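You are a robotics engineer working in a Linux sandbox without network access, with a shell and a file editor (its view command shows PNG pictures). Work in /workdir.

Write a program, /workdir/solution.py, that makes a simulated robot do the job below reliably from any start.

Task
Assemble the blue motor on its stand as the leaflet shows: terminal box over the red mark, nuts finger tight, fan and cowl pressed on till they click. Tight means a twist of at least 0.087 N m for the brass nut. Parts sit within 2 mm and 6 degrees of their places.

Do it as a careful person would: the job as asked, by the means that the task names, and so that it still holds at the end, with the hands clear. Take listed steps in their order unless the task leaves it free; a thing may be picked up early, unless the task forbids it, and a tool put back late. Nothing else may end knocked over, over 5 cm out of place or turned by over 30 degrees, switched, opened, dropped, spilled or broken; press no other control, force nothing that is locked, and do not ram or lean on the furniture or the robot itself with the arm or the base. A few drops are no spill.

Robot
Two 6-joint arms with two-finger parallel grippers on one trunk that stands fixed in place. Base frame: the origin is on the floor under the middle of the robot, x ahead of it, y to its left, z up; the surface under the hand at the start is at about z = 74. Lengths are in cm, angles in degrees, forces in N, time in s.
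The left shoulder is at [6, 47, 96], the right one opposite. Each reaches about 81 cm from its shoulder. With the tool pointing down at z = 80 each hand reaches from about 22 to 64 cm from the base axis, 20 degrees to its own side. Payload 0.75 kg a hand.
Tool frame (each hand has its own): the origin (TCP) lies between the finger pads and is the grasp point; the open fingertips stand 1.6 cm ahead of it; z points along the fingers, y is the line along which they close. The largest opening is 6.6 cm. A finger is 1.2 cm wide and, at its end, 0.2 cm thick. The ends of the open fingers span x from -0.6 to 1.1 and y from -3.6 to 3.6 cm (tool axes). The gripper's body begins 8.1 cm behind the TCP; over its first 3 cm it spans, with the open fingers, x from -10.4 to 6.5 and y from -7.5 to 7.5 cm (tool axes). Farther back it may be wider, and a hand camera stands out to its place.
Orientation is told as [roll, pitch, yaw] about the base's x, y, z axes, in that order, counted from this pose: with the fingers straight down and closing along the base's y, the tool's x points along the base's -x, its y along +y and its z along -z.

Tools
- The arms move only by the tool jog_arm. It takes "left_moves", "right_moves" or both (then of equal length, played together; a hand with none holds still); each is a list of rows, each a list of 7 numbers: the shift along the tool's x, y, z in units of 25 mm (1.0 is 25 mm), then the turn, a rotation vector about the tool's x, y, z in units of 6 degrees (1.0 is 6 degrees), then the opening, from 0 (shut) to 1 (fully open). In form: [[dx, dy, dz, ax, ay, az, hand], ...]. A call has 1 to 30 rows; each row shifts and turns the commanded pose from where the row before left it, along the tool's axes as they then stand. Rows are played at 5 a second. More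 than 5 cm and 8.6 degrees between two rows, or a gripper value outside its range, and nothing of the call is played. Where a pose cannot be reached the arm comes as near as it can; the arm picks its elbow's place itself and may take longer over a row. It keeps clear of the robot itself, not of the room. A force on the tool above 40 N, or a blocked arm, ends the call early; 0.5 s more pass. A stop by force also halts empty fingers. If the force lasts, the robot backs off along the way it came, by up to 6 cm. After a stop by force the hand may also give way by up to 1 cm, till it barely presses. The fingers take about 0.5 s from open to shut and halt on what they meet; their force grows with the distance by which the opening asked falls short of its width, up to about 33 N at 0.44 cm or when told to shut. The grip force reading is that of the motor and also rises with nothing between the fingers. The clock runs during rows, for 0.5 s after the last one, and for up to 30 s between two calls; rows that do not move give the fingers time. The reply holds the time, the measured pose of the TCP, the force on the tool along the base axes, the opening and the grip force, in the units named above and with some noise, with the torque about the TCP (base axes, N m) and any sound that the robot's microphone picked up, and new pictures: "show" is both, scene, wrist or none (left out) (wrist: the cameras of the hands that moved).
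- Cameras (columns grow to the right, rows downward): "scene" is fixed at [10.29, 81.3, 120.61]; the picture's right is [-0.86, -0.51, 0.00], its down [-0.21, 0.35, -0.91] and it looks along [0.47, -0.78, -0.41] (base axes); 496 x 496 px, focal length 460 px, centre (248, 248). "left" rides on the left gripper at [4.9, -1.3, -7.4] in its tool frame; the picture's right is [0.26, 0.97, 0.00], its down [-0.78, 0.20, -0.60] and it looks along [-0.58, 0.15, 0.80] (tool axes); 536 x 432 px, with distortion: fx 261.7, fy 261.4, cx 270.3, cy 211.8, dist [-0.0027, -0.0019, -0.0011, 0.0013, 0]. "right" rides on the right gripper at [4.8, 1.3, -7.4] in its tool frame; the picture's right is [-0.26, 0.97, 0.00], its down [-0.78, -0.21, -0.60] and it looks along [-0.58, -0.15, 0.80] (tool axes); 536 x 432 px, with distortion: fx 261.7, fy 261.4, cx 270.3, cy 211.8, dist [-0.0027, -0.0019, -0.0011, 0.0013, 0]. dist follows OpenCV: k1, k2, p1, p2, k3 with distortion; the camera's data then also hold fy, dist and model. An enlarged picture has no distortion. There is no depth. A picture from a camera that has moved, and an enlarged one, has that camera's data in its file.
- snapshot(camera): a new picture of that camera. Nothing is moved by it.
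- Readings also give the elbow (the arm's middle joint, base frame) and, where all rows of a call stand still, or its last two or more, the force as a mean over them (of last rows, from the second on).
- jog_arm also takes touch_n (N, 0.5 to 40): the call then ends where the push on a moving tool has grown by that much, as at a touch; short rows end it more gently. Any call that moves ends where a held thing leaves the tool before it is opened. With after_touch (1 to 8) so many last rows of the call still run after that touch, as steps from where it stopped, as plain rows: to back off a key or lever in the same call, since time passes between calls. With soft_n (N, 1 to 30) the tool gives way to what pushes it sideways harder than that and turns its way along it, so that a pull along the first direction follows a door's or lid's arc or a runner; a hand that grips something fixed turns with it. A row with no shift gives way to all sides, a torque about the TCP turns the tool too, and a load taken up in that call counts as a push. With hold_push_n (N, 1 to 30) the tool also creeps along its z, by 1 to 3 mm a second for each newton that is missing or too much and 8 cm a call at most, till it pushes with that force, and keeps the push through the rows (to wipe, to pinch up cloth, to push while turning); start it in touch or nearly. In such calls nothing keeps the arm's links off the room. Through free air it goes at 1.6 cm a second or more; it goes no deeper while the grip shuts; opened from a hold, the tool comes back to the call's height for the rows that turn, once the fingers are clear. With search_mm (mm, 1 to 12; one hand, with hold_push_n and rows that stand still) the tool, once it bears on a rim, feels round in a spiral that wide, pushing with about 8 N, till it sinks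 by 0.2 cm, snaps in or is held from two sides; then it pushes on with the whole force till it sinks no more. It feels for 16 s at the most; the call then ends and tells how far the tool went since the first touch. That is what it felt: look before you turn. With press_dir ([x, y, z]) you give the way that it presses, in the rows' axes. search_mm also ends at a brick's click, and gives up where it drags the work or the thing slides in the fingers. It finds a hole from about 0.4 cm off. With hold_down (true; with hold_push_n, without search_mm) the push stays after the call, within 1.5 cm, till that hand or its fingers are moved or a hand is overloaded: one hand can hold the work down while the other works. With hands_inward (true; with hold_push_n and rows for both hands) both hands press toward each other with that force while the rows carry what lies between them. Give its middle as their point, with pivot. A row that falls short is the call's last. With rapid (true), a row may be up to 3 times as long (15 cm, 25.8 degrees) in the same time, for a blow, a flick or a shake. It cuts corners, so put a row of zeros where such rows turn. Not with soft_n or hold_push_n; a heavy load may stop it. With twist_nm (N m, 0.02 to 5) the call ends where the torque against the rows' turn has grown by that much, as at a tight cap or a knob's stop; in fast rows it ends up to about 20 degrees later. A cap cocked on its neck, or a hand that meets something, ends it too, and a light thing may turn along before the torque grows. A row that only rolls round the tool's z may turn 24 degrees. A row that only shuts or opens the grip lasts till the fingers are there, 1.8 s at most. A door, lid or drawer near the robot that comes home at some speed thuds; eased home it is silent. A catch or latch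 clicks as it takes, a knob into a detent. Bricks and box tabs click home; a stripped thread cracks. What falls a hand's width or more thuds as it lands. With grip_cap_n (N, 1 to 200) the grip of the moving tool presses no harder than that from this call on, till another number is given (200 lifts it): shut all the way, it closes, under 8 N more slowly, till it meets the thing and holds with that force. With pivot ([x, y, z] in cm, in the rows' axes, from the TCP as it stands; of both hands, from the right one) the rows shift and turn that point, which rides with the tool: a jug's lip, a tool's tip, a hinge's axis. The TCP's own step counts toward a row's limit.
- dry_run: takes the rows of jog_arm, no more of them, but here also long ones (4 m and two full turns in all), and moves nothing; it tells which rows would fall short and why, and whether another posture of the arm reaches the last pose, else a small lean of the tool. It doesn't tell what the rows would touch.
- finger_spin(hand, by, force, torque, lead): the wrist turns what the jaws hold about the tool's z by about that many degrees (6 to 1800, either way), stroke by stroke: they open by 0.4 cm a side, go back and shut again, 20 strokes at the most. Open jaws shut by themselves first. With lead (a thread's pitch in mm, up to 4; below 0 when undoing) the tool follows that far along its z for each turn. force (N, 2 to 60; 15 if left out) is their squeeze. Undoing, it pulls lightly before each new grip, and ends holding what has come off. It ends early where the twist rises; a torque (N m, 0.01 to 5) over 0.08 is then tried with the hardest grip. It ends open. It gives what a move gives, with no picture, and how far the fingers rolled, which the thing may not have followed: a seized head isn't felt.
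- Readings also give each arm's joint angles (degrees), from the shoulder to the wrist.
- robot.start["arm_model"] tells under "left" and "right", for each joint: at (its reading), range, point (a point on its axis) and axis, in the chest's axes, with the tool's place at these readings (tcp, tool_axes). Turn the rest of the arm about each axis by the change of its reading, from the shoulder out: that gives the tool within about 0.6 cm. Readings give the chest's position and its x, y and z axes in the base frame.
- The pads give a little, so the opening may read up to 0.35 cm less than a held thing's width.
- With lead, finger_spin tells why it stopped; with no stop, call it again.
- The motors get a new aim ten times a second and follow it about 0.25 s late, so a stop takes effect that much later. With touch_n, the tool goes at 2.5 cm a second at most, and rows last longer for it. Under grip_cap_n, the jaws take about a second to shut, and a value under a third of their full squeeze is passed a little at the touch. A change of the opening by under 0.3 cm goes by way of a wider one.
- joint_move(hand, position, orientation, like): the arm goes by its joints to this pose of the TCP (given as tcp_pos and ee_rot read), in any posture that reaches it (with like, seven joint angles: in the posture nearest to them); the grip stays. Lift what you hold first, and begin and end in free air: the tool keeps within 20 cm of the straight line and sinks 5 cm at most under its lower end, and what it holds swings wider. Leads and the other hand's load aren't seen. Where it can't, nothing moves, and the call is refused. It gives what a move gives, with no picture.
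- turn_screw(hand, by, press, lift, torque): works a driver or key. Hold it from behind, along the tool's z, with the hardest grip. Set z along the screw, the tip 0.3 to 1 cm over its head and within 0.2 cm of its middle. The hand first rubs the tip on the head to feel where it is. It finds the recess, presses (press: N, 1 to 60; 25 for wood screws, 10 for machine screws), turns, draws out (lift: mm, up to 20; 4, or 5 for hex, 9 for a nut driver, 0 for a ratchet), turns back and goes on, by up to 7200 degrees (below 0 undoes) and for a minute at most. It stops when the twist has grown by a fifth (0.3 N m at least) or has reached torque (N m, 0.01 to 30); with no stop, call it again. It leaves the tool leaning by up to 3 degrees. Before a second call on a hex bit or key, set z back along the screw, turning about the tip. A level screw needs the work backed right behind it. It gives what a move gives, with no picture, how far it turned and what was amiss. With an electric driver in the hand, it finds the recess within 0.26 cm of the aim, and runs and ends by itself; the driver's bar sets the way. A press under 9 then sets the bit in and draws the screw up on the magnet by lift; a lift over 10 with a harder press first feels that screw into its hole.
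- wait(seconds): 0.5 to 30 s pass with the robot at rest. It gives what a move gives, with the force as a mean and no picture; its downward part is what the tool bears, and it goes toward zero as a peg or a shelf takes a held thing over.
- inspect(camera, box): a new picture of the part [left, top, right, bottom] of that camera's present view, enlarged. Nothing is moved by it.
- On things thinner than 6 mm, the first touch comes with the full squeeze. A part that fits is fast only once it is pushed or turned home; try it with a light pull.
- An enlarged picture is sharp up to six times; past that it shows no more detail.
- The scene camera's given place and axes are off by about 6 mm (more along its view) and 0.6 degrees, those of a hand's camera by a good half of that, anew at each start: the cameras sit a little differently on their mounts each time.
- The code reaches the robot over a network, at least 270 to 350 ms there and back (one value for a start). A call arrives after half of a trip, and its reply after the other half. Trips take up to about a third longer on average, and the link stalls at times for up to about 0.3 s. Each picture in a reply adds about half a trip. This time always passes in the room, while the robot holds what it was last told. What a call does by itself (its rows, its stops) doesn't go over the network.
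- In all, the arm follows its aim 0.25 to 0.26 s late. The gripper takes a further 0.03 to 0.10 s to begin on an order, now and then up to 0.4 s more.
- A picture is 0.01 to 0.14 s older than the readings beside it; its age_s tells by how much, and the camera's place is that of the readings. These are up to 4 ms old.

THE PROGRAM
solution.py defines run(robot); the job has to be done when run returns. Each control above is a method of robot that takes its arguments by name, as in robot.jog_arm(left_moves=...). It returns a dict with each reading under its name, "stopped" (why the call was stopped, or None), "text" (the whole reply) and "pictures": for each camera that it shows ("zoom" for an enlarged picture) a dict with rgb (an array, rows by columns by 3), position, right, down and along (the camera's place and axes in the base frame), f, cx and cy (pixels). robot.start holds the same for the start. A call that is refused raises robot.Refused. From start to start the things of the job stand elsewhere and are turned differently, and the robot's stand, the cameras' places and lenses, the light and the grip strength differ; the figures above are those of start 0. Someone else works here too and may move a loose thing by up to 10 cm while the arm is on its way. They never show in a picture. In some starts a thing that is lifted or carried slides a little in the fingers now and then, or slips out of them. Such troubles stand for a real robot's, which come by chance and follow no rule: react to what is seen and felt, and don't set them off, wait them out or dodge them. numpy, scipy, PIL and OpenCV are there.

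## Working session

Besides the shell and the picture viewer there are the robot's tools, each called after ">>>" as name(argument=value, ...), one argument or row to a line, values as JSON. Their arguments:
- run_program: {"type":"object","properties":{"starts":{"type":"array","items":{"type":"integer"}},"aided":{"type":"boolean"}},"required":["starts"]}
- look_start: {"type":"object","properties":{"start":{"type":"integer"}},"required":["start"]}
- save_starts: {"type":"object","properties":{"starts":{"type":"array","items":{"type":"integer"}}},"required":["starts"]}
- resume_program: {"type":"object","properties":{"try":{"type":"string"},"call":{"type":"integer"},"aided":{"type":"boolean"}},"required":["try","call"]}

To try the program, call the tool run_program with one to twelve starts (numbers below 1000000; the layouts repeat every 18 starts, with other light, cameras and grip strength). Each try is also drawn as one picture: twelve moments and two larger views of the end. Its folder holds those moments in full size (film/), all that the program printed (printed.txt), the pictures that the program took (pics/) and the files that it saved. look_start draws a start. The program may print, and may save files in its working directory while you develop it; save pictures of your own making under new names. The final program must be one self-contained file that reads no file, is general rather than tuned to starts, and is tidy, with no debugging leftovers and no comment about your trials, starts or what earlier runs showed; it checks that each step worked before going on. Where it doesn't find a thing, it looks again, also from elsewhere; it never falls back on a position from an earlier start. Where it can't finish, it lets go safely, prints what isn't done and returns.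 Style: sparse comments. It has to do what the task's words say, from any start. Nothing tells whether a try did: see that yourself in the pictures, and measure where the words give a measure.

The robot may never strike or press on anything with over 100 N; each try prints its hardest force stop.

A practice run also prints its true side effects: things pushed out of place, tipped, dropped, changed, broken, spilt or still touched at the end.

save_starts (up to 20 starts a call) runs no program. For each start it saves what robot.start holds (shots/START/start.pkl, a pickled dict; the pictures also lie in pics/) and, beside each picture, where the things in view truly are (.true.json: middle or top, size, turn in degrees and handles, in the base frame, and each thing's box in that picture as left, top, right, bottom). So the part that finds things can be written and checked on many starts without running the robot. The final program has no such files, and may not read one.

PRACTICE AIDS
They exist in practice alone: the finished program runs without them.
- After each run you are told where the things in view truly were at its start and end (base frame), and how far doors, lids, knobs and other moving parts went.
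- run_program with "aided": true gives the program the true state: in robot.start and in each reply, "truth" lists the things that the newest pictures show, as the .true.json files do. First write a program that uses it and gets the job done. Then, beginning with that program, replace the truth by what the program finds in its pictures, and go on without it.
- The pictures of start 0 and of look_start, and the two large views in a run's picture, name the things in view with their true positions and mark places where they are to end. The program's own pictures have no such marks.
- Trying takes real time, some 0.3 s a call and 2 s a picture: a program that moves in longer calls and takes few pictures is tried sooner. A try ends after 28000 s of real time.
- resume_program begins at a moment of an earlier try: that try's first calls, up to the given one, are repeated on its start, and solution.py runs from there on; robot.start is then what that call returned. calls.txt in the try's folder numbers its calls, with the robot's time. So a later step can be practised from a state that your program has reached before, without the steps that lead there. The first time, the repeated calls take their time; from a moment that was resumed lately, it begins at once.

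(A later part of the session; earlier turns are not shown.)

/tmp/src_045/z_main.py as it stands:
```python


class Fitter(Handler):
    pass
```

```bash
cd /workdir; ls; wc -l src/*.py; cat src/z_main.py
```

```text
build.py
dev
pics
runs
shots
sol_054_dev.py
solution.py
src
start0
truth_all.txt
   222 src/a_geom.py
   174 src/b_parts.py
   148 src/c_vision.py
   295 src/d_arm.py
   207 src/e_world.py
    90 src/f_move.py
   210 src/g_survey.py
   336 src/h_plan.py
   296 src/i_pick.py
   195 src/z_main.py
  2173 total


# ---------------------------------------------------------------- the job

STEPS = [Seat(SPACER, 0, 0.87, 0.75), Seat(BEARING, 0.4, 0.47, 0.22), Seat(ROTOR, -3.4, 4.6), Seat(STATOR, 0, 8.05, 0.8),
         Seat(BEARING, 6.37, 3.73, 0.1), Seat(SHIELD, 6.38, 2.7),
         *[Seat(WASHER, 7.18, 0.87, 0.3, rod) for rod in sorted(RODS)], *[Seat(NUT, 7.38, 0.64, 0.3, rod) for rod in RODS],
         Seat(FAN, 8.42, 1.7), Seat(COWL, 7.1, 1.7), Seat(CAPACITOR, 1.5, 2.0, 0, CUP)]


class Fitter(Turner):
    """Puts the parts on in the leaflet's order and checks each."""

    def thread_washer(self, hand, seat):
        """Lowers a washer by sight till the rod's tip is in its hole; it tips over long before a touch can be felt."""
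        washer = hand.load
        for _ in range(16):
            off, tilt = self.off_seat(seat, washer), angle_between(self.pose(washer)[:3, 2], UP)
            log('   thread', off, tilt, washer.match, hand.force[2])
            centred = norm(off[:2]) < 0.07
            if off[2] < (0.76 if centred else 0.66) or tilt > 22:
                return tilt < 22 and norm(off[:2]) < 0.2
            hand.slide(np.r_[-0.7 * off[:2], -0.14 * centred])
            self.see_load(hand, self.middle(washer), 3.7)
        return False

    def insert(self, hand, seat):
        """Gets the load onto its guides and down to where it is let go; False if it sticks on the way."""
        thing, clicks, snaps = hand.load, hand.clicks, seat.kind in (FAN, COWL)
        drop = seat.let_go(inv(thing.local))
        if seat.kind is SPACER:
            # The ring swings in the fingers when it is pushed; let go right over its pocket, it finds its way.
            off = self.off_seat(seat, thing)
            log('down', off, drop)
            return off[2] < seat.entry + 0.4 and norm(off[:2]) < 0.08
        self.let_down(hand, seat, max(drop, seat.entry - 0.3), 5, True)
        for radius in (0.15, 0.25, 0.35, 0):
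            self.let_down(hand, seat, drop or -0.5, 11 if snaps else 6)
            if snaps and hand.clicks > clicks:
                return True
            if self.off_seat(seat, thing)[2] < drop + 0.5:
                self.see_load(hand, self.middle(thing), thing.kind.span + 2)
                log('down', self.off_seat(seat, thing), drop)
                if self.off_seat(seat, thing)[2] < drop + (0.5 if snaps else 0.2):
                    return True
            if radius:
                hand.stir(radius * (1 + hand.grip.point[2] / 10))
        return False

    def put_on(self, hand, seat):
        thing = hand.load
        for _ in range(3):
            turn = self.bring(hand, seat)
            checkpoint(self, 'hover')
            if {NUT: self.start_nut, WASHER: self.thread_washer}.get(seat.kind, self.insert)(hand, seat):
                self.release(hand, 'stand', frame(seat.point + UP * seat.entry * (seat.kind is NUT), rot_z(turn)))
                return
            hand.rise(seat.entry + 2.3 - self.off_seat(seat, thing)[2])
        raise Trouble(f'the {seat.kind.name} does not go on')

    def sits(self, hand, thing):
        """Whether a part is seen in its seat and, if it is to click, has done so."""
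        view = self.look(hand.name, self.middle(thing), thing.kind.span + 2)
        # A washer may hang halfway down its rod; the nut takes it along.
        for hang in (0, 0.2, 0.35, 0.5) if thing.kind is WASHER else (0,):
            twin = Thing(thing.kind, 'stand', shifted(thing.local, UP * hang), spread(0.05, 0.03 + hang / 8, 0.7 + 6 * hang, 1))
            accept = self.fit(view, [twin] + [t for t in self.motor() if t is not thing])
            log('SITS', thing.kind.name, hang, twin.match, twin.tint, twin.seen)
            if twin.match > (0.66 if thing.kind.span < 2 else 0.42) and twin.tint > 0.4:
                accept()
                return sum(h.clicks for h in self.hands.values()) >= {FAN: 1, COWL: 2}.get(thing.kind, -9)
        keep(self, view, [twin], 'NOT SEATED')
        return False

    def press_home(self, hand, seat):
        """Presses and rubs a part that has not gone home with the fingertips."""
        top, clicks = self.seat_pose(seat, 0, seat.kind.height)[:3, 3], hand.clicks
        snaps = seat.kind in (FAN, COWL)
        hand.set_gap(max(0.85, GRIPS[seat.kind][0].width - 0.8))
        hand.home_in(END, frame(top + UP * 1.3, hand.tool()[:3, :3]) @ frame(-END), 0.12)
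        for radius in (0.3, 0.45, 0):
            hand.sink(END, top - UP * 0.4 * snaps, 15 if snaps else 3.5, True)
            if hand.clicks > clicks or carry(hand.tool(), END)[2] < top[2] + 0.1 or not radius:
                break
            hand.stir(radius)
        hand.rise(2.5)

    def check(self, thing, seat):
        """Makes sure of a part that has been put on. One that has fallen off is taken up again."""
        hand = min(self.hands.values(), key=lambda h: norm(h.tool()[:3, 3] - self.middle(thing)))
        above = hand.tool()
        for presses in range(1 if seat.kind in (ROTOR, STATOR) else 3):
            if presses:
                self.travel(hand, above)
                self.press_home(hand, seat)
            if self.sits(hand, thing):
                return
            self.face(hand, self.middle(thing), 20, 10, 30)
            if self.sits(hand, thing):
                return
        self.lose(thing)
        if self.recover(seat.kind, 4):
            raise Trouble(f'the {seat.kind.name} has fallen off')
        self.things.append(thing)
        self.doubtful.append(seat.kind.name)

    def carry_on(self, thing, seat):
        """Takes a thing one leg further on its way; returns the hand if that now holds it for its seat."""
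        if thing.kind is STATOR:
            legs, in_way = self.sliding_plan(thing, seat)
            plan, path = legs[0]
            log('legs', [(p.hand.name, P[-1][:2, 3], round(heading(P[-1][:, 0]))) for p, P in legs], [t.kind.name for t in in_way])
            if in_way:
                thing, plan = in_way[0], self.aside(in_way[0], [T for _, poses in legs for T in poses])
            elif len(legs) > 1:
                return self.drag(plan.hand, thing, plan.grip, plan.grasp, path)
        else:
            plan = self.plan(thing, seat)
        log('plan', thing.kind.name, plan.cost, plan.hand.name, angle_between(plan.grasp[:3, 2], -UP), plan.seat.point)
        self.take_up(plan.hand, thing, plan.grip, plan.grasp)
        return plan.hand if plan.seat is seat else self.set_down(plan.hand, plan.seat)

    def let_slip(self, hand, seat):
        """Accounts for a load that has left the fingers: it is on its guides, or has to be found again."""
        thing, off = hand.load, self.off_seat(seat, hand.load)
        if thing.kind is seat.kind and norm(off[:2]) < 1.5:
            return self.release(hand, 'stand', frame(seat.point, rot_z(seat.turns[0])))
        hand.load = None
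        self.lose(thing)
        self.recover(thing.kind, 2)

    def holder(self, seat, keep_hold):
        """The hand that still holds the part for a seat. Any other load is set down, or noted as lost."""
        for hand in self.hands.values():
            thing = hand.load
            if thing and hand.gap < 0.15:
                self.let_slip(hand, seat)
            elif thing:
                grasp, room = inv(thing.local), Room(self, self.seat_pose(seat)[:3, 3], thing, 0.2)
                if keep_hold and thing.kind is seat.kind and self.best_turn(hand, seat, grasp, hand.gap, room)[0] < math.inf:
                    return hand
                if thing.kind.span < 2:
                    thing.local = hand.taken  # a small part swings back level as it lands
                self.set_down(hand, self.nearest_stop(hand))
        return None

    def occupant(self, seat):
        return next((t for t in self.motor() if t.kind is seat.kind and norm(t.local[:3, 3] - seat.point) < 1), None)

    def mount(self, seat, keep_hold):
        for _ in range(9):
            thing = self.occupant(seat)
            if thing:
                return self.tighten(thing, seat) if seat.kind is NUT else self.check(thing, seat)
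            hand = self.holder(seat, keep_hold) or self.carry_on(self.loose(seat.kind), seat)
            if hand:
                self.put_on(hand, seat)
            checkpoint(self, 'leg')
        raise Trouble(f'the {seat.kind.name} does not get to the stand')

    def finish(self):
        failures = 0
        while self.done < len(STEPS):
            checkpoint(self, f'step {self.done} {STEPS[self.done].kind.name}')
            try:
                self.mount(STEPS[self.done], keep_hold=failures % 2)
                self.done, self.tried, failures = self.done + 1, [], 0
            except Trouble as trouble:
                log('TROUBLE', trouble)
                failures += trouble.gravity
                if failures > 9:
                    raise

    def leave(self):
        with suppress(Trouble):
            self.holder(STEPS[0], keep_hold=False)
        for hand in self.hands.values():
            with suppress(Trouble):
                if hand.load:
                    hand.sink(END, np.r_[hand.tool()[:2, 3], BENCH], 4)
                hand.load = None
                hand.set_gap(hand.gap + 1.5)
                self.park(hand)


def run(robot):
    fitter = Fitter(robot)
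    try:
        fitter.find_stand()
        fitter.survey()
        fitter.finish()
        print(f'Not surely in place: {", ".join(fitter.doubtful)}.' if fitter.doubtful else 'The motor is assembled.')
    except Trouble as trouble:
        print(f'Stopped: {trouble}. Not done:', ', '.join(seat.kind.name for seat in STEPS[fitter.done:]))
    fitter.leave()
```

```bash
cd /workdir; cat src/i_pick.py
```

```text
# ---------------------------------------------------------------- taking and setting down

def resting(T, kind):
    """The pose in which a part comes to rest when it is let go on the bench at T."""
    if abs(T[2, 2]) < 0.5:
        return frame([*T[:2, 3], BENCH + kind.lying], rot_z(heading(T[:, 2])) @ rot_y(90))
    return frame([*T[:2, 3], min(kind.levels)], rot_z(heading(T[:, 0])))


class Handler(Planner):
    """Picks things up, carries them and lets them down by touch."""

    def approach(self, hand, thing, grip, grasp):
        """Brings the open fingers round a thing, looking at it on the way."""
        def target(rise):
            return shifted(self.pose(thing) @ grasp, UP * rise)

        top = carry(self.pose(thing), thing.kind.cloud)[:, 2].max()
        hover = top + 1.0 - carry(target(0), finger_points(grip.gap))[:, 2].min()
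        level = max(OVERHEAD, top + 4)
        back = min(18, (target(0)[2, 3] - 1.5 - level) / target(0)[2, 2])
        lookout = target(0) @ frame(-UP * back)
        lookout = hand.leaned_to_reach(shifted(lookout, [max(0, 23 - lookout[0, 3]), 0, 0]))
        self.tried.append(target(0)[:3, :3])
        self.travel(self.use(hand), climb(hand, lookout, level, None)[-1], WIDEST)
        self.confirm(hand, thing, 1.2)
        self.travel(hand, target(max(hover, 2)), grip.gap)
        self.confirm(hand, thing, 0.5)
        if norm(hand.home_in(TIP, target(0), 0.17 if thing.kind.span < 2 else 0.25, 1.5)) > 0.4:
            raise Trouble(f'the fingers do not get round the {thing.kind.name}')
        if grip in GRIPS[WASHER][1:]:
            hand.sink(TIP, carry(target(-0.4), TIP), 3, True)

    def grab(self, hand, thing, grip, grasp):
        self.approach(hand, thing, grip, grasp)
        pose = self.pose(thing)
        hand.shut(grip.force)
        log('gap', hand.gap, 'for', grip.width)
        if not grip.width - 0.5 < hand.gap < 1.05 * grip.width + 0.15:
            hand.set_gap(grip.gap)
            raise Trouble(f'the fingers missed the {thing.kind.name}')
        local = inv(hand.tool()) @ pose
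        thing.anchor, thing.local = hand.name, shifted(local, [0, -carry(local, grip.point)[1], 0])
        hand.load, hand.grip, hand.taken = thing, grip, thing.local

    def see_load(self, hand, point, radius):
        """Measures where the hand is over the motor and how the load sits in the fingers; it may have slid or swung."""
        thing, held = hand.load, hand.load.local
        view, best = self.look(hand.name, point, radius), (0.42, held, None)
        pinch = carry(held, hand.grip.point)
        lever = np.eye(6)
        lever[:3, 3:] = np.radians(np.cross(np.eye(3), held[:3, 3] - pinch)).T
        for loose, swung in ((0, 0), *[(1, angle) for angle in (0, 6, -6, 13, -13, 21, -21, 30, -30, 40, -40)]):
            if abs(swung) > 6 and best[0] > (0.72 if thing.kind is WASHER else 0.6):
                break
            thing.local = frame(pinch, rot_y(swung)) @ shifted(held, -pinch)
            thing.doubt = lever * np.square([0.3, 0.1, 0.3, 3, 6, 6] if loose else [0.08, 0.08, 0.06, 1.5, 2, 1.5]) @ lever.T
            accept = self.fit(view, [thing] + self.motor(), search=0.8 * loose)
            log('   load', loose, swung, thing.match, thing.tint, thing.seen)
            if thing.match - 0.05 * loose > best[0] and (thing.tint > 0.4 or thing.match > 0.75):
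                best = (thing.match - 0.05 * loose, thing.local, accept)
        thing.match, thing.local, accept = best
        keep(self, view, [thing] + self.motor(), 'LOAD') if not accept else None
        if accept:
            accept()
        return accept is not None

    def draw_in(self, hand):
        """Draws a lying load along the bench toward the shoulder while it is too far out to be lifted."""
        thing, T = hand.load, hand.tool()
        room, step = Room(self, T[:3, 3], thing), frame(unit((hand.shoulder - T[:3, 3]) * [1, 1, 0]))
        while not hand.lifts(T, thing) and room.tightness(step @ T, hand.gap) < math.inf:
            if room.round(carry(step @ T @ thing.local, thing.kind.cloud) + UP) < 0.8:
                break
            T = step @ T
        log('draw in', (T - hand.tool())[:3, 3])
        hand.line_to(T)

    def take_up(self, hand, thing, grip, grasp):
        self.grab(hand, thing, grip, grasp)
        if self.pose(thing)[2, 2] < 0.5 and not hand.lifts(hand.tool(), thing):
            self.draw_in(hand)
        hand.rise(2.5)
        self.see_load(hand, self.middle(thing), thing.kind.span + 1)
        log('taken', gap_to(inv(grasp), thing.local), hand.force)
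        if thing.kind is STATOR and norm(gap_to(hand.taken, thing.local)[3:]) > 4.5:
            thing.local = hand.taken
            self.land(hand)
            raise Trouble('the stator has swung in the fingers')

    def drag(self, hand, thing, grip, grasp, path):
        """Slides a thing along the bench through these poses."""
        self.grab(hand, thing, grip, grasp)
        hand.load, start, poses = None, hand.tool(), []
        held, z = inv(thing.local), start[2, 3] - 0.2
        for goal in (T @ held for T in path[1:]):
            way = gap_to(start, goal) * [1, 1, 0, 1, 1, 1]
            poses += [shifted(nudged(start, way * u), UP * (z - start[2, 3])) for u in (1 / 3, 2 / 3, 1)]
            start = goal
        hand.follow(poses)
        hand.load = thing
        self.release(hand, 'bench', resting(self.pose(thing), thing.kind))

    def let_down(self, hand, seat, height, push, steer=False):
        hand.sink(hand.load.local[:3, 3], self.seat_pose(seat, 0, height)[:3, 3], push, steer)

    def bring(self, hand, seat):
        """Holds the load just over the place where it first meets its guides; returns its turn there."""
        def goal(height):
            return self.seat_pose(seat, turn, seat.entry + height) @ inv(thing.local)

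        thing, mouth = hand.load, self.seat_pose(seat, 0, seat.entry + 0.5)[:3, 3]
        room, stages = Room(self, mouth, thing, 0.2), [(1.1, 0.5, 0.7)]
        looks = seat.anchor == 'stand' or thing.kind.span > 2
        if seat.anchor == 'stand':
            stages += [(0.4, 0.15, 1.3), (0.2, 0.055, 1.3)] if thing.kind.span < 2 else [(0.25, 0.09, 1.3)]
        for _ in range(3):
            cost, turn = self.best_turn(hand, seat, inv(thing.local), hand.grip.loose - 0.2, room)
            log('bring', cost, turn)
            if turn is None:
                break
            self.travel(hand, hand.leaned_to_reach(goal(2.3)))
            for height, within, askew in stages:
                if looks and not self.see_load(hand, mouth, thing.kind.radius + 3) and seat.anchor == 'stand':
                    raise Trouble(f'the {thing.kind.name} is not seen in the fingers')
                if norm(gap_to(hand.tool(), goal(height))[3:]) > 7:
                    break
                hand.home_in(thing.local[:3, 3], goal(height), within, askew)
            else:
                return turn
        raise Trouble(f'the {thing.kind.name} sits badly in the fingers')

    def off_seat(self, seat, thing):
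        return (self.pose(thing) - self.seat_pose(seat))[:3, 3]

    def release(self, hand, anchor, local):
        thing = hand.load
        if hand.force[2] > 7:
            hand.send([shifted(hand.aim, UP * min(0.8, (hand.force[2] - 3) / 15))])
        hand.load = None
        hand.set_gap(hand.grip.loose)
        thing.anchor, thing.local, thing.doubt, thing.sight = anchor, local, None, UP
        hand.rise(2.5)

    def land(self, hand):
        """Lets the load straight down onto the bench."""
        thing = hand.load
        hand.sink(thing.local[:3, 3], resting(self.pose(thing), thing.kind)[:3, 3] - UP * 0.5, 3)
        self.release(hand, 'bench', resting(self.pose(thing), thing.kind))

    def set_down(self, hand, stop):
        self.bring(hand, stop)
        self.land(hand)


# ---------------------------------------------------------------- turning nuts

PITCH, ROUND_NUT = 0.1, 2.1


def nut_pinch(lean):
    """The point of the tool that goes onto a nut's middle; leaning fingers reach further over it."""
    return END - attitude(0, lean).T @ [lean / 130, 0, lean / 250]


class Turner(Handler):
    """Runs nuts down with the fingers, stroke by stroke."""

    def holds_fast(self, hand):
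        """Tries the load with a light pull."""
        before = hand.tool()
        for _ in range(14):
            hand.slide(UP * 0.2)
            log('   pull', (hand.tool() - before)[2, 3], hand.force)
            if (hand.tool() - before)[2, 3] > 0.55:
                return False
            if hand.force[2] < -8.5:
                break
        hand.send([shifted(hand.aim, -UP * 0.4)])
        return True

    def start_nut(self, hand, seat):
        """Presses the nut onto the rod's end and turns it till the thread has taken it."""
        axis = self.seat_pose(seat)[:3, 3]
        self.let_down(hand, seat, 0.3, 5, True)
        T, poses = shifted(hand.tool(), -UP * 0.3), []
        for angle in range(8, 121, 8):
            pose = frame(axis, rot_z(-angle)) @ shifted(T, -axis)
            if angle > 32 and not hand.reaches(pose, max(58.8, hand.stretch(T) + 0.1)):
                break
            poses.append(pose)
        hand.follow(poses)
        return self.holds_fast(hand)

    def longest_stroke(self, nut, point, stretch=59.0):
        """The hand, lean, middle yaw and angle of the longest stroke in which a nut can be turned."""
        room, strokes = Room(self, point, nut), []
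        for hand, lean in ((hand, lean) for hand in self.hands.values() for lean in range(0, 49, 3)):
            yaws, free = heading(point - hand.shoulder) + np.arange(-156, 157, 4), -4
            poses = np.array([frame(point, attitude(yaw, lean)) for yaw in yaws]) @ frame(-nut_pinch(lean))
            for yaw, T, reached in zip(yaws, poses, hand.reaches(poses, stretch)):
                free = free + 4 if reached and room.tightness(T, ROUND_NUT) + room.tightness(T, 1.1) < math.inf else -4
                # A stroke may fall a little short of the next flats: the closing jaws turn the nut the rest of the way.
                stroke = min((free + 8) // 60 * 60, free - 4)
                if stroke >= 48:
                    strokes.append((math.log(stroke) - lean / 20 + free / 1000, hand, lean, yaw - free / 2, stroke))
        if strokes:
            return max(strokes, key=lambda stroke: stroke[0])[1:]
        if stretch < 59.7:
            return self.longest_stroke(nut, point, stretch + 0.4)
        raise Trouble('a nut cannot be reached for turning', 5)

    def see_nut(self, hand, nut, seat):
        """Measures how high a nut stands on its rod and how it is turned; False if it is not seen."""
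        self.forget_play(hand, 2.5)
        view = self.look(hand.name, self.middle(nut), 4)
        self.fit(view, sorted(self.motor(), key=lambda t: t.kind is not SHIELD), search=0.5)()
        twins = [Thing(NUT, 'stand', frame(seat.point + UP * height, rot_z(turn)), spread(0.03, 0.15, 0.5, 10))
                 for height in (0, 0.3, 0.6) for turn in (0, 20, 40)]
        for twin in twins:
            self.fit(view, [twin], learn=False)()
        best = max(twins, key=lambda twin: twin.match * (twin.tint > 0.45))
        log('NUT', best.match, best.tint, best.local[:3, 3] - seat.point, heading(best.local[:, 0]))
        if best.match > 0.6:
            nut.local = frame([*seat.point[:2], best.local[2, 3]], rot_z(heading(best.local[:, 0])))
        return best.match > 0.6

    def snug(self, hand, pinch, gap, angle):
        """Turns on slowly, by the angle at most, till the nut resists so much that its corners part the jaws."""
        easy = 0
        for _ in range(int(angle / 3.5)):
            hand.slide(np.zeros(3), turn=-UP * 3.5, about=pinch)
            twist = hand.torque[2] - np.cross(hand.tool()[:3, :3] @ pinch / 100, hand.force)[2]
            gap, easy = min(gap, hand.gap), easy + 1 if twist < 0.07 else 0
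            log('   snug', twist, hand.torque, hand.gap)
            if twist > 0.125 and hand.gap > gap + (0.03 if twist > 0.24 else 0.065):
                return True
            if easy == 3 or gap < 0.8:
                break
        return False

    def tighten(self, nut, seat):
        point, trim = self.seat_pose(seat, 0, 0.62)[:3, 3], np.zeros(3)
        hand, lean, middle, stroke = self.longest_stroke(nut, point)
        log('stroke', hand.name, lean, stroke)
        pinch = nut_pinch(lean)

        def pose(angle):
            return frame(point + trim, attitude(middle + angle, lean)) @ frame(-pinch)

        def yaw():
            return wrap(heading(hand.tool()[:, 1]) - 90 - middle)

        def off():
            return point - carry(hand.tool(), pinch)

        def sweep(to, pace, **options):
            angles = np.linspace(yaw(), to, math.ceil(abs(to - yaw()) / pace) + 1)[1:]
            return hand.follow([pose(angle) for angle in angles], rapid=pace > 8, **options)

        self.travel(self.use(hand), shifted(pose(0), UP * 2.5), ROUND_NUT)
        if not self.see_nut(hand, nut, seat):
            self.face(hand, point, 20, 10, 30)
            if not self.see_nut(hand, nut, seat):
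                self.lose(nut)
            raise Trouble('a nut is not seen on its rod')
        hand.home_in(pinch, pose(0), 0.3, 1.5)
        left, flats = self.off_seat(seat, nut)[2] / PITCH * 360, heading(self.pose(nut)[:, 0]) + 30 - middle
        tight = False
        while not tight and left > -900:
            early = left > stroke + 480
            short = 16 if early or stroke < 60 else 3
            start = stroke / 2 - max(0, (stroke / 2 - flats + short) % 60 - short)
            if sweep(start, 24 - lean / 3):
                break
            trim = np.clip(trim + 0.6 * off(), [-0.5, -0.5, -0.05], 0.5)
            for _ in range(4):
                if norm(off()) > 0.3 or off()[2] < -0.15:
                    hand.slide(off())
            hand.shut()
            gap = hand.gap
            if gap < 0.8:
                break
            if early:
                sweep(-stroke / 2, 22 - lean / 3)
            elif left < -300 or sweep(-stroke / 2, 8, twist_nm=0.13):
                tight = self.snug(hand, pinch, gap, min(70, yaw() + stroke / 2 + 5))
            log('   turned', left, start, off(), gap, hand.gap, hand.torque, hand.force)
            flats, left = yaw(), left - max(start - yaw(), 30)
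            hand.set_gap(ROUND_NUT)
        hand.set_gap(ROUND_NUT)
        self.travel(hand, shifted(pose(yaw() / 2), UP * 2.5))
        if not (tight and self.see_nut(hand, nut, seat) and self.off_seat(seat, nut)[2] < 0.2):
            raise Trouble('a nut is not tight', 2)
```

```bash
cd /workdir; cat src/b_parts.py src/e_world.py
```

```text
# ---------------------------------------------------------------- the parts

DECK = BENCH + 4.1
TRAY_TOP = BENCH + 1.0
RIM = 0.87
RODS = [(3.677 * x, 3.677 * y) for x, y in ((1, 1), (-1, -1), (1, -1), (-1, 1))]
CUP = (0, 5.85)


def stand_shape():
    """Origin in the middle of the base plate's top; x points to the red mark."""
    s = Shape(0.3).box(-7, 7, -7, 7, -4.1, -0.7, (0.2, 0.3, 0.5))
    s.box(-5.52, 5.52, -5.52, 5.52, -0.7, -0.22, (0, 0, 0.3))
    s.box(-4.7, 4.7, -4.7, 4.7, -0.3, -0.02, (0, 0, 1)).box(3.9, 4.72, -1.4, 1.4, 0, 0.02, (0, 0, 1))
    s.turned([(3.6, 0), (3.6, 0.22), (3.52, 0.3, 0), (3.35, 0.3), (3.35, 0)], weight=0.5)
    s.turned([(1.71, 0), (1.71, 0.86), (1.42, 0.87, 0), (1.35, 0.81), (1.33, 0, 0), (0.6, 0), (0, 0)])
    for x, y in RODS:
        s.turned([(0.273, 0), (0.273, 7.93, 0), (0.16, 8.05), (0, 8.05)], (x, y))
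        s.turned([(0.36, -0.7, 0), (0.36, -0.63), (0, -0.63)], (6.2 * np.sign(x), 6.2 * np.sign(y)))
    return s.paint('red', 0.1, 0.06, (4.3, 0.7)).paint('red', 0.1, 0.06, (4.3, -0.7)).paint('grey', 2.6, 0.05)


def stator_shape():
    """x points to the terminal box, y to the capacitor's cup."""
    s = Shape(0.25).turned([(4.0, 0, 0.3), (4.0, 6.6), (3.64, 6.57), (3.64, 4.6, 0), (3.46, 4.6, 0), (3.46, 5.53, 0.3),
                            (3.16, 5.84, 0.5), (2.52, 5.84, 0.5), (2.22, 5.53, 0.5), (2.2, 4.7, 0), (2.1, 4.7, 0),
                            (2.1, 1.0, 0)])
    for at in RODS:
        for z in (0, 5.7):
            s.turned([(0.74, z, 0.5), (0.74, z + 0.89), (0.43, z + 0.9, 0.5), (0.365, z + 0.83), (0.36, z, 0)], at, 1.5)
    s.turned([(1.5, 1.2, 0), (1.5, 3.48), (1.31, 3.46), (1.31, 1.4, 0), (0, 1.4)], CUP)
    s.box(3.8, 6.1, -1.96, 1.96, 1.7, 5.35, (0, 0.2, 0.2))
    return s.paint('blue', 3.82, 6.65).paint('blue', 4.05, 6.1).paint('brown', 2.8, 5.9)


def shield_shape():
    s = Shape(0.25).turned([(3.6, 0, 0), (3.6, 0.22, 0), (4.2, 0.22, 0.5), (4.2, 0.78), (3.88, 0.8, 0.3),
                            (3.88, 1.08, 0.3), (3.61, 1.15, 0.3), (3.61, 0.8, 0.3), (1.8, 0.8), (1.79, 2.06),
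                            (0.58, 2.04, 2), (0.57, 1.0, 0)])
    for at in RODS:
        s.turned([(0.72, 0.22, 0.5), (0.72, 0.78), (0.44, 0.8, 0.5), (0.36, 0.71), (0.36, 0.22, 0)], at, 1.5)
    return s.paint('grey', 2.9, 0.85).paint('grey', 1.3, 2.1)


def cowl_shape():
    slots = [(r, 3.1, 0.4) for r in (3.43, 3.1, 2.79, 2.46, 2.14, 1.82)]
    s = Shape(0.25).turned([(4.2, 0.05), (4.2, 3.1), *slots, (1.49, 3.1), (1.49, 4.1), (0, 4.1)])
    return s.paint('blue', 3.8, 3.15).paint('blue', 0.9, 4.15)


def fan_shape():
    s = Shape(0.15).turned([(3.4, 0, 0.5), (3.4, 0.15), (0.9, 0.15, 0), (0.9, 2.07, 1.5), (0.48, 2.1), (0.41, 2.02),
                            (0.41, 0, 0)])
    return s.paint('grey', 2.6, 0.2).paint('grey', 0.7, 2.15)


def rotor_shape():
    s = Shape(0.15).turned([(0, 0), (0.5, 0), (0.5, 4.65), (1.65, 4.65), (2.0, 5.1), (2.0, 7.96), (1.7, 8.37, 0.5),
                            (0.7, 8.38), (0.7, 9.68), (0.5, 9.7, 0.5), (0.5, 11.68), (0.4, 11.72, 0.5), (0.4, 13.46),
                            (0, 13.5)])
    return s.paint('dim', 2.05, 7.2).paint('dim', 2.05, 6.0).paint('pale', 1.3, 8.45)


def capacitor_shape():
    s = Shape(0.15).turned([(0, 0), (1.25, 0), (1.25, 3.58), (1.25, 4.39), (1.25, 5.05), (1.05, 5.21), (0, 5.21)])
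    return s.paint('dark', 0.6, 5.26).paint('dark', 1.3, 4.0).paint('pale', 1.3, 2.2)


def bearing_shape():
    s = Shape(0.1).turned([(0.5, 0, 0.5), (1.3, 0, 0.5), (1.3, 0.79), (1.08, 0.81, 1.5), (0.71, 0.81), (0.51, 0.78),
                           (0.5, 0, 0)])
    return s.paint('red', 0.9, 0.85)


def spacer_shape():
    s = Shape(0.1).turned([(0.72, 0, 0), (1.25, 0), (1.25, 0.4), (0.8, 0.4), (0.72, 0, 0)])
    return s.paint('brass', 1.02, 0.44)


def washer_shape():
    s = Shape(0.08).turned([(0.68, 0.025, 0.3), (0.68, 0.175, 0.5), (0.655, 0.2), (0.345, 0.2), (0.32, 0.175, 0),
                            (0.32, 0.025, 0.4)])
    return s.paint('grey', 0.53, 0.24)


def nut_shape():
    """The flats face x."""
    corners = [rot_z(30 + 60 * i)[:2, 0] * 0.693 for i in range(6)]
    s = Shape(0.07).prism(corners, 0, 1.1, (0.7, 0.7, 1)).turned([(0.4, 1.1, 0), (0.315, 1.1, 1.5), (0, 1.1)])
    return s.paint('brass', 0.47, 1.14)


def block_shape():
    s = Shape(0.3).box(-3.45, 3.45, -3.45, 3.45, 0.2, 5.35, (0.5, 0.3, 0.5)).box(-4.4, 4.4, -4.4, 4.4, 0, 0.2, (0, 0, 1))
    s.turned([(1, 5.35, 0), (0.58, 5.35, 3), (0, 5.35)])
    return s.paint('dark', 0.2, 5.4).paint('brown', 2.0, 5.4)


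def fingertip_shape(side):
    """One finger's end in the tool's frame, with the jaws shut."""
    tip = np.array([(-0.17, -0.02, 1.58), (0.83, -0.02, 1.58), (0.83, 0.15, 1.58), (-0.17, 0.15, 1.58)]) * [1, side, 1]
    top = np.array([(-0.97, 0.2, -0.6), (1.25, 0.2, -0.6), (1.25, 1.15, -0.6), (-0.97, 1.15, -0.6)]) * [1, side, 1]
    s = Shape(0.1).hull(np.r_[tip, top])
    for i in range(4):
        s.line(tip[i], top[i], np.sign(tip[i] - tip.mean(0)))
        s.line(tip[i], tip[i - 1], unit(tip[i] + tip[i - 1] - 2 * tip.mean(0)) + UP)
    return s


FINGERTIPS = {side: fingertip_shape(side) for side in (-1, 1)}
# Sections of a finger: z, x from, x to, y from, y to.
FINGER = np.array([(1.58, -0.17, 0.83, 0, 0.17), (-0.6, -0.97, 1.25, 0.2, 1.15), (-3.2, -1.9, 1.85, 0.4, 2.0),
                   (-4.0, -2.2, 2.6, 0.45, 2.15), (-5.6, -2.4, 2.6, 0.45, 2.15), (-7.3, -1.9, 1.9, 0.45, 2.3)])
FINGER_POINTS = np.array([(x0 + (x1 - x0) * t, y, z) for a, b in zip(FINGER, FINGER[1:])
                          for z, x0, x1, y0, y1 in np.linspace(a, b, int((a[0] - b[0]) / 0.5), endpoint=False)
                          for t in np.linspace(0, 1, int(2.5 + (x1 - x0) / 0.8)) for y in (y0, y1)])
# Boxes round the gripper's body and cameras: least and greatest x, y, z.
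BODY = np.array([[(-3.7, -7.6, -12), (3.7, 7.6, -7.3)], [(3.5, -2.3, -11), (6.6, 2.3, -6.2)],
                 [(-11.9, -2.5, -16), (-3, 2.5, -8.6)], [(-4, -4, -24), (4, 4, -12)]])
BODY_CORNERS = np.array([(box[i, 0], box[j, 1], box[k, 2]) for box in BODY for i, j, k in np.ndindex(2, 2, 2)])


class Kind:
    """A sort of part. Its bulk is a list of upright cylinders: x, y, radius, z from, z to.

    It may stand at any of its levels, the usual one first, or lie with its axis `lying` above one.
    """

    def __init__(self, name, shape, bulk, period=0, levels=(BENCH,), lying=None, weight=0.0, least_match=0.57):
        self.name, self.shape, self.period, self.levels, self.lying = name, shape, period, levels, lying
        self.bulk, self.weight, self.least_match = np.array(bulk, float), weight, least_match
        self.radius = float(max(np.hypot(x, y) + r for x, y, r, _, _ in bulk))
        self.height = float(self.bulk[:, 4].max())
        self.span = math.hypot(self.radius, self.height / 2)
        self.relay = 2.5 if self.span > 2 and name != 'rotor' else 12
        self.cloud = np.concatenate([ring(r, z, int(5 + 4 * r)) + [x, y, 0] for x, y, r, z0, z1 in bulk
                                     for z in np.linspace(z0, z1, int(2 + (z1 - z0) / 2))])


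SMALL_LEVELS = (TRAY_TOP, BENCH)
STAND = Kind('stand', stand_shape(), [(0, 0, 1.72, 0, 0.87), (0, 0, 7.3, -4, 0), *[(x, y, 0.28, 0, 8.05) for x, y in RODS],
                                      *[(1.25 * x, 1.25 * y, 3.2, -4, -0.5) for x, y in RODS]], 360, (DECK,))
STATOR = Kind('stator', stator_shape(), [(0, 0, 4.15, 0, 6.6), (*CUP, 1.5, 1.2, 3.5), (5.1, 1, 1.15, 1.7, 5.35),
                                         (5.1, -1, 1.15, 1.7, 5.35), *[(x, y, 0.75, 0, 6.6) for x, y in RODS]], 360,
              weight=0.8)
SHIELD = Kind('end shield', shield_shape(), [(0, 0, 4.2, 0, 0.8), (0, 0, 3.88, 0, 1.1), (0, 0, 1.8, 0, 2.1),
                                             *[(x, y, 0.72, 0.2, 0.8) for x, y in RODS]], 90, (BENCH + 0.13,))
COWL = Kind('cowl', cowl_shape(), [(0, 0, 4.2, 0, 3.1), (0, 0, 1.5, 3.1, 4.1)], least_match=0.68)
FAN = Kind('fan', fan_shape(), [(0, 0, 3.4, 0, 1.15), (0, 0, 0.9, 0, 2.1)], least_match=0.68)
ROTOR = Kind('rotor', rotor_shape(), [(0, 0, 0.5, 0, 13.5), (0, 0, 2.0, 4.7, 8.35)], 0, (BENCH, BENCH + 0.7), 2.0, 0.35)
CAPACITOR = Kind('capacitor', capacitor_shape(), [(0, 0, 1.25, 0, 5.2)], lying=1.25, least_match=0.76)
BEARING = Kind('bearing', bearing_shape(), [(0, 0, 1.3, 0, 0.8)], 0, SMALL_LEVELS, least_match=0.66)
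SPACER = Kind('spacer ring', spacer_shape(), [(0, 0, 1.25, 0, 0.4)], 0, (TRAY_TOP + 0.7, *SMALL_LEVELS), least_match=0.62)
WASHER = Kind('washer', washer_shape(), [(0, 0, 0.7, 0, 0.2)], 0, (TRAY_TOP + 0.9, *SMALL_LEVELS), least_match=0.74)
NUT = Kind('nut', nut_shape(), [(0, 0, 0.69, 0, 1.1)], 60, SMALL_LEVELS, lying=0.6, least_match=0.74)
BLOCK = Kind('wooden block', block_shape(), [(0, 0, 5.8, 0, 0.2), *[(x / 2, y / 2, 2.3, 0, 5.35) for x, y in RODS]], 90,
             least_match=0.5)
NEEDED = {STATOR: 1, COWL: 1, SHIELD: 1, FAN: 1, ROTOR: 1, CAPACITOR: 1, BLOCK: 1, BEARING: 2, SPACER: 1, NUT: 4, WASHER: 4}


def spread(xy, z, tilt, turn):
    return np.diag(np.square([xy, xy, z, tilt, tilt, turn]))


class Thing:
    """A part and its pose, told relative to what carries it: 'bench', 'stand', 'left' or 'right'."""

    def __init__(self, kind, anchor, local, doubt=None, shape=None):
        self.kind, self.anchor, self.local, self.doubt = kind, anchor, local, doubt
        self.shape = shape or kind.shape
        self.match = self.seen = self.tint = 0.0
        self.sight = UP


# ---------------------------------------------------------------- what is where

# Unknowns of an arm: joint offsets, camera mount, sag, and play that differs from pose to pose.
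PLAY_DOUBT = np.array([0.04, 0.05, 0.07, 0.1, 0.1, 0.1])
ARM_DOUBT = np.r_[1, 0.7, 0.7, 3, 1.5, 3, [0.35] * 3, [0.35] * 3, 0.25, 0.25, 0.4, PLAY_DOUBT]
SLOT = {'left': slice(0, 21), 'right': slice(21, 42), 'scene': slice(42, 48), 'stand': slice(48, 54)}


class World:
    """Estimates the errors of arms and cameras together with the poses of the things that they see."""

    def __init__(self, robot):
        self.robot = robot
        self.x = np.zeros(54)
        self.cov = np.diag(np.r_[ARM_DOUBT, ARM_DOUBT, [0.7] * 3, [0.6] * 3, 3, 3, 0.03, 0.01, 0.01, 4] ** 2)
        self.hands = {name: Hand(robot, name, self.x[SLOT[name]]) for name in ('left', 'right')}
        self.stand_guess = np.eye(4)
        self.stand = Thing(STAND, 'stand', np.eye(4))
        self.things, self.trays, self.bench = [], [], None
        self.lost_at, self.tried, self.doubtful, self.done = {}, [], [], 0
        self.lenses = {name: View(picture).lens() for name, picture in robot.start['pictures'].items()}

    def anchor(self, name, x=None, joints=None):
        x = self.x if x is None else x
        if name == 'bench':
            return np.eye(4)
        if name == 'stand':
            return nudged(self.stand_guess, x[SLOT[name]])
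        return self.hands[name].tool(joints and joints[name], x[SLOT[name]])

    def pose(self, thing):
        return self.anchor(thing.anchor) @ thing.local

    def camera(self, view, x=None):
        x = self.x if x is None else x
        if view.name == 'scene':
            return nudged(view.read, x[SLOT['scene']])
        return self.anchor(view.name, x, view.joints) @ self.hands[view.name].eye(x[SLOT[view.name]])

    def motor(self):
        return [self.stand] + [t for t in self.things if t.anchor == 'stand']

    def fingers(self, hand):
        return [Thing(None, hand.name, frame([0, side * hand.gap / 2, 0]), spread(0.01, 0.01, 0.1, 0.1), shape)
                for side, shape in FINGERTIPS.items()]

    def forget_play(self, hand, scale=1.0):
        at = np.arange(54)[SLOT[hand.name]][15:]
        self.x[at] = self.cov[at] = self.cov[:, at] = 0
        self.cov[at, at] = (PLAY_DOUBT * scale) ** 2

    def view(self, name, picture):
        view = View(picture)
        view.name, view.joints = name, {n: hand.q for n, hand in self.hands.items()}
        if name in self.hands:
            hand = self.hands[name]
            hand.q = view.joints[name] = hand.joints_at(view.read @ inv(hand.mount), hand.q)
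            for side in (-1, 1):
                corners = np.array([[(x, side * (y + hand.gap / 2), z) for x in (x0, x1) for y in (y0, y1)]
                                    for z, x0, x1, y0, y1 in FINGER])
                uv = view.pixels(carry(inv(hand.eye()), corners))
                for a, b in zip(uv, uv[1:]):
                    cv2.fillConvexPoly(view.free, cv2.convexHull(np.r_[a, b].astype(np.int32)), 0)
            view.free = cv2.erode(view.free, np.ones((2 * int(1.5 + view.f / 250) + 1,) * 2, np.uint8))
        view.pose = self.camera(view)
        return view

    def look(self, name, point=None, radius=None):
        """A new picture, enlarged round a point if one is given."""
        if point is None:
            return self.view(name, self.robot.snapshot(camera=name)['pictures'][name])
        f, centre, size, pose = self.lenses[name]
        if name in self.hands:
            pose = self.hands[name].tool() @ self.hands[name].eye()
        local = carry(inv(pose), point)
        scale = f / max(local[2], 1)
        half = size * np.clip(radius * scale / size[1], 1 / 12, 0.49)
        middle = np.clip(centre + local[:2] * scale, half, size - half)
        box = [int(round(v)) for v in (*(middle - half), *(middle + half))]
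        return self.view(name, self.robot.inspect(camera=name, box=box)['pictures']['zoom'])

    def fit(self, view, things, learn=True, search=0.0, start=None):
        """Draws the things' edges onto those of the picture and leaves on each how well it then matches.

        The first thing is sought up to `search` cm away. Returns a function that makes the outcome the new belief.
        """
        loose = [t for t in things if t.doubt is not None]
        slots = {t: slice(54 + 6 * i, 60 + 6 * i) for i, t in enumerate(loose)}
        cov = block_diag(self.cov if learn else np.eye(54) * 1e-10, *[t.doubt + np.eye(6) * 1e-10 for t in loose])
        prior = np.linalg.inv(cov)
        d = np.zeros(len(cov))
        if start is not None:
            d[:54] = start

        def anchors(x):
            into = inv(self.camera(view, x))
            return {name: into @ self.anchor(name, x, view.joints) for name in {t.anchor for t in things}}

        def poses():
            at = anchors(self.x + d[:54])
            return [at[t.anchor] @ (nudged(t.local, d[slots[t]]) if t in slots else t.local) for t in things]

        base = anchors(self.x)
        drift = {name: np.zeros((6, len(d))) for name in base}
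        for name in ({view.name} | set(base)) & set(SLOT) if learn else ():
            for i in range(54)[SLOT[name]]:
                for key, moved in anchors(self.x + 0.01 * np.eye(54)[i]).items():
                    drift[key][:, i] = gap_to(np.eye(4), moved @ inv(base[key])) * 100
        levers = []
        for t, M in zip(things, poses()):
            lever = drift[t.anchor].copy()
            if t in slots:
                R = base[t.anchor][:3, :3]
                lever[:, slots[t]] = np.block([[R, np.radians(np.cross(M[:3, 3], R.T)).T], [0 * R, R]])
            levers.append(lever)

        def outlines():
            placed = list(zip(things, poses()))
            return [view.edges_of(t.shape, M, [(o.shape, N) for o, N in placed if o is not t and o.kind])
                    for t, M in placed]

        seen = outlines()
        if search and len(seen[0][0]) > 10:
            M, rows = poses()[0], seen[0][0]
            middle = carry(M, rows[:, :3].mean(0))
            grid = np.array([(x, y, 0) for x in range(-15, 16) for y in range(-15, 16)]) * search / 15
            score = view.likeness(rows, M, grid, max(1.5, search / 15 * view.f / middle[2]))
            shift = grid[np.argmax(score * (1 - 0.1 * (grid ** 2).sum(1) / search ** 2))]
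            across = np.c_[np.eye(2), -middle[:2] / middle[2]]
            J = np.c_[across, np.radians(np.cross(middle, across))] @ levers[0]
            d += cov @ J.T @ np.linalg.solve(J @ cov @ J.T + 1e-6 * np.eye(2), shift[:2])
        for turn, width in enumerate((5, 5, 4, 3, 3, 2, 2, 1.5, 1.2, 1.2)):
            if turn == 5 or (search and turn == 0):
                seen = outlines()
            H, b = prior.copy(), -prior @ d
            for t, M, lever, (rows, share) in zip(things, poses(), levers, seen):
                t.match, t.seen = 0.0, share
                if len(rows) < 8:
                    continue
                local = carry(M, rows[:, :3])
                normals = view.normals(local, rows[:, 3:6] @ M[:3, :3].T)
                scale = view.f / local[:, 2]
                sigma = np.hypot(width, 0.008 * width * scale)
                offsets, strength = view.edges_across(view.pixels(local), normals, int(2.3 * sigma.mean()) + 1)
                pull = strength * np.exp(-0.5 * (offsets / sigma[:, None]) ** 2)
                total = pull.sum(1) + 1e-9
                weight = rows[:, 9] * total / (total + 0.25) / (3 * sigma ** 2)
                g = np.c_[normals, -(normals * local[:, :2]).sum(1) / local[:, 2]] * scale[:, None]
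                J = np.c_[g, np.radians(np.cross(local, g))]
                H += lever.T @ (J.T @ (J * weight[:, None])) @ lever
                b += lever.T @ (J.T @ (weight * (pull * offsets).sum(1) / total))
                t.match = float(np.average(np.minimum(2 * pull.max(1), 1), weights=rows[:, 9]))
            d += np.linalg.solve(H, b)
        for t, M in zip(things, poses()):
            t.tint = float(view.tint(t.shape, M)[0])

        def accept():
            after = np.linalg.inv(H)
            if learn:
                self.x += d[:54]
                self.cov = (after[:54, :54] + after[:54, :54].T) / 2
                view.pose = self.camera(view)
            for thing, slot in slots.items():
                thing.local, thing.doubt = nudged(thing.local, d[slot]), after[slot, slot]
        return accept

    def find_box(self, view, stator, margin=0.0):
        """Turns the stator's model by quarters till its box and cup lie on their edges."""
        scores = [margin, 0, 0, 0]
        for k in range(4):
            M = inv(view.pose) @ self.pose(stator) @ frame(R=rot_z(90 * k))
            rows = view.edges_of(stator.shape, M)[0]
            rows = rows[np.abs(rows[:, :2]).max(1) > 4.5]
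            rows[:, 9] = 1
            if len(rows):
                blur = max(1, 0.07 * view.f / M[2, 3])
                scores[k] += view.likeness(rows, M, np.zeros((1, 3)), blur)[0] * len(rows) / (len(rows) + 10)
        log('box', np.array(scores))
        stator.local = stator.local @ frame(R=rot_z(90 * np.argmax(scores)))

    def detect(self, view, kind, centre, radius, count, least, fallen=False):
        """Things that look like this kind and lie near centre, the best matching first."""
        period = 90 if kind is STATOR else kind.period
        turns = np.arange(0, period, 25 / kind.radius ** 0.7 if kind is not NUT else 15) if period else [0]
        rests = [frame(UP * kind.levels[0], rot_z(a)) for a in turns]
        if fallen and kind.lying:
            lying = frame(-rot_y(90)[:, 2] * kind.height / 2, rot_y(90))
            rests += [frame(UP * (kind.levels[0] + kind.lying), rot_z(a)) @ lying
                      for a in np.arange(0, 360, 20 / kind.span ** 0.5)]
        step = float(np.clip(0.16 * kind.span ** 0.6, 0.15, 0.4))
        found = []
        for T in view.candidates(kind.shape, rests, np.asarray(centre), radius, step, 2 * count + 3):
            thing = Thing(kind, 'bench', T, spread(0.5, 0.12 if len(kind.levels) == 1 else 0.4, 0.3, 8))
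            self.fit(view, [thing], learn=False)()
            thing.sight = view.pose[:3, 3] - self.middle(thing)
            if thing.match > least and thing.tint > 0.45 and thing.seen > 0.5:
                found.append(thing)
        best = []
        for thing in sorted(found, key=lambda t: -t.match):
            if all(norm(self.middle(thing) - self.middle(other)) > 1.3 * kind.radius for other in best):
                best.append(thing)
        return best[:count]

    def middle(self, thing):
        return carry(self.pose(thing), UP * thing.kind.height / 2)
```

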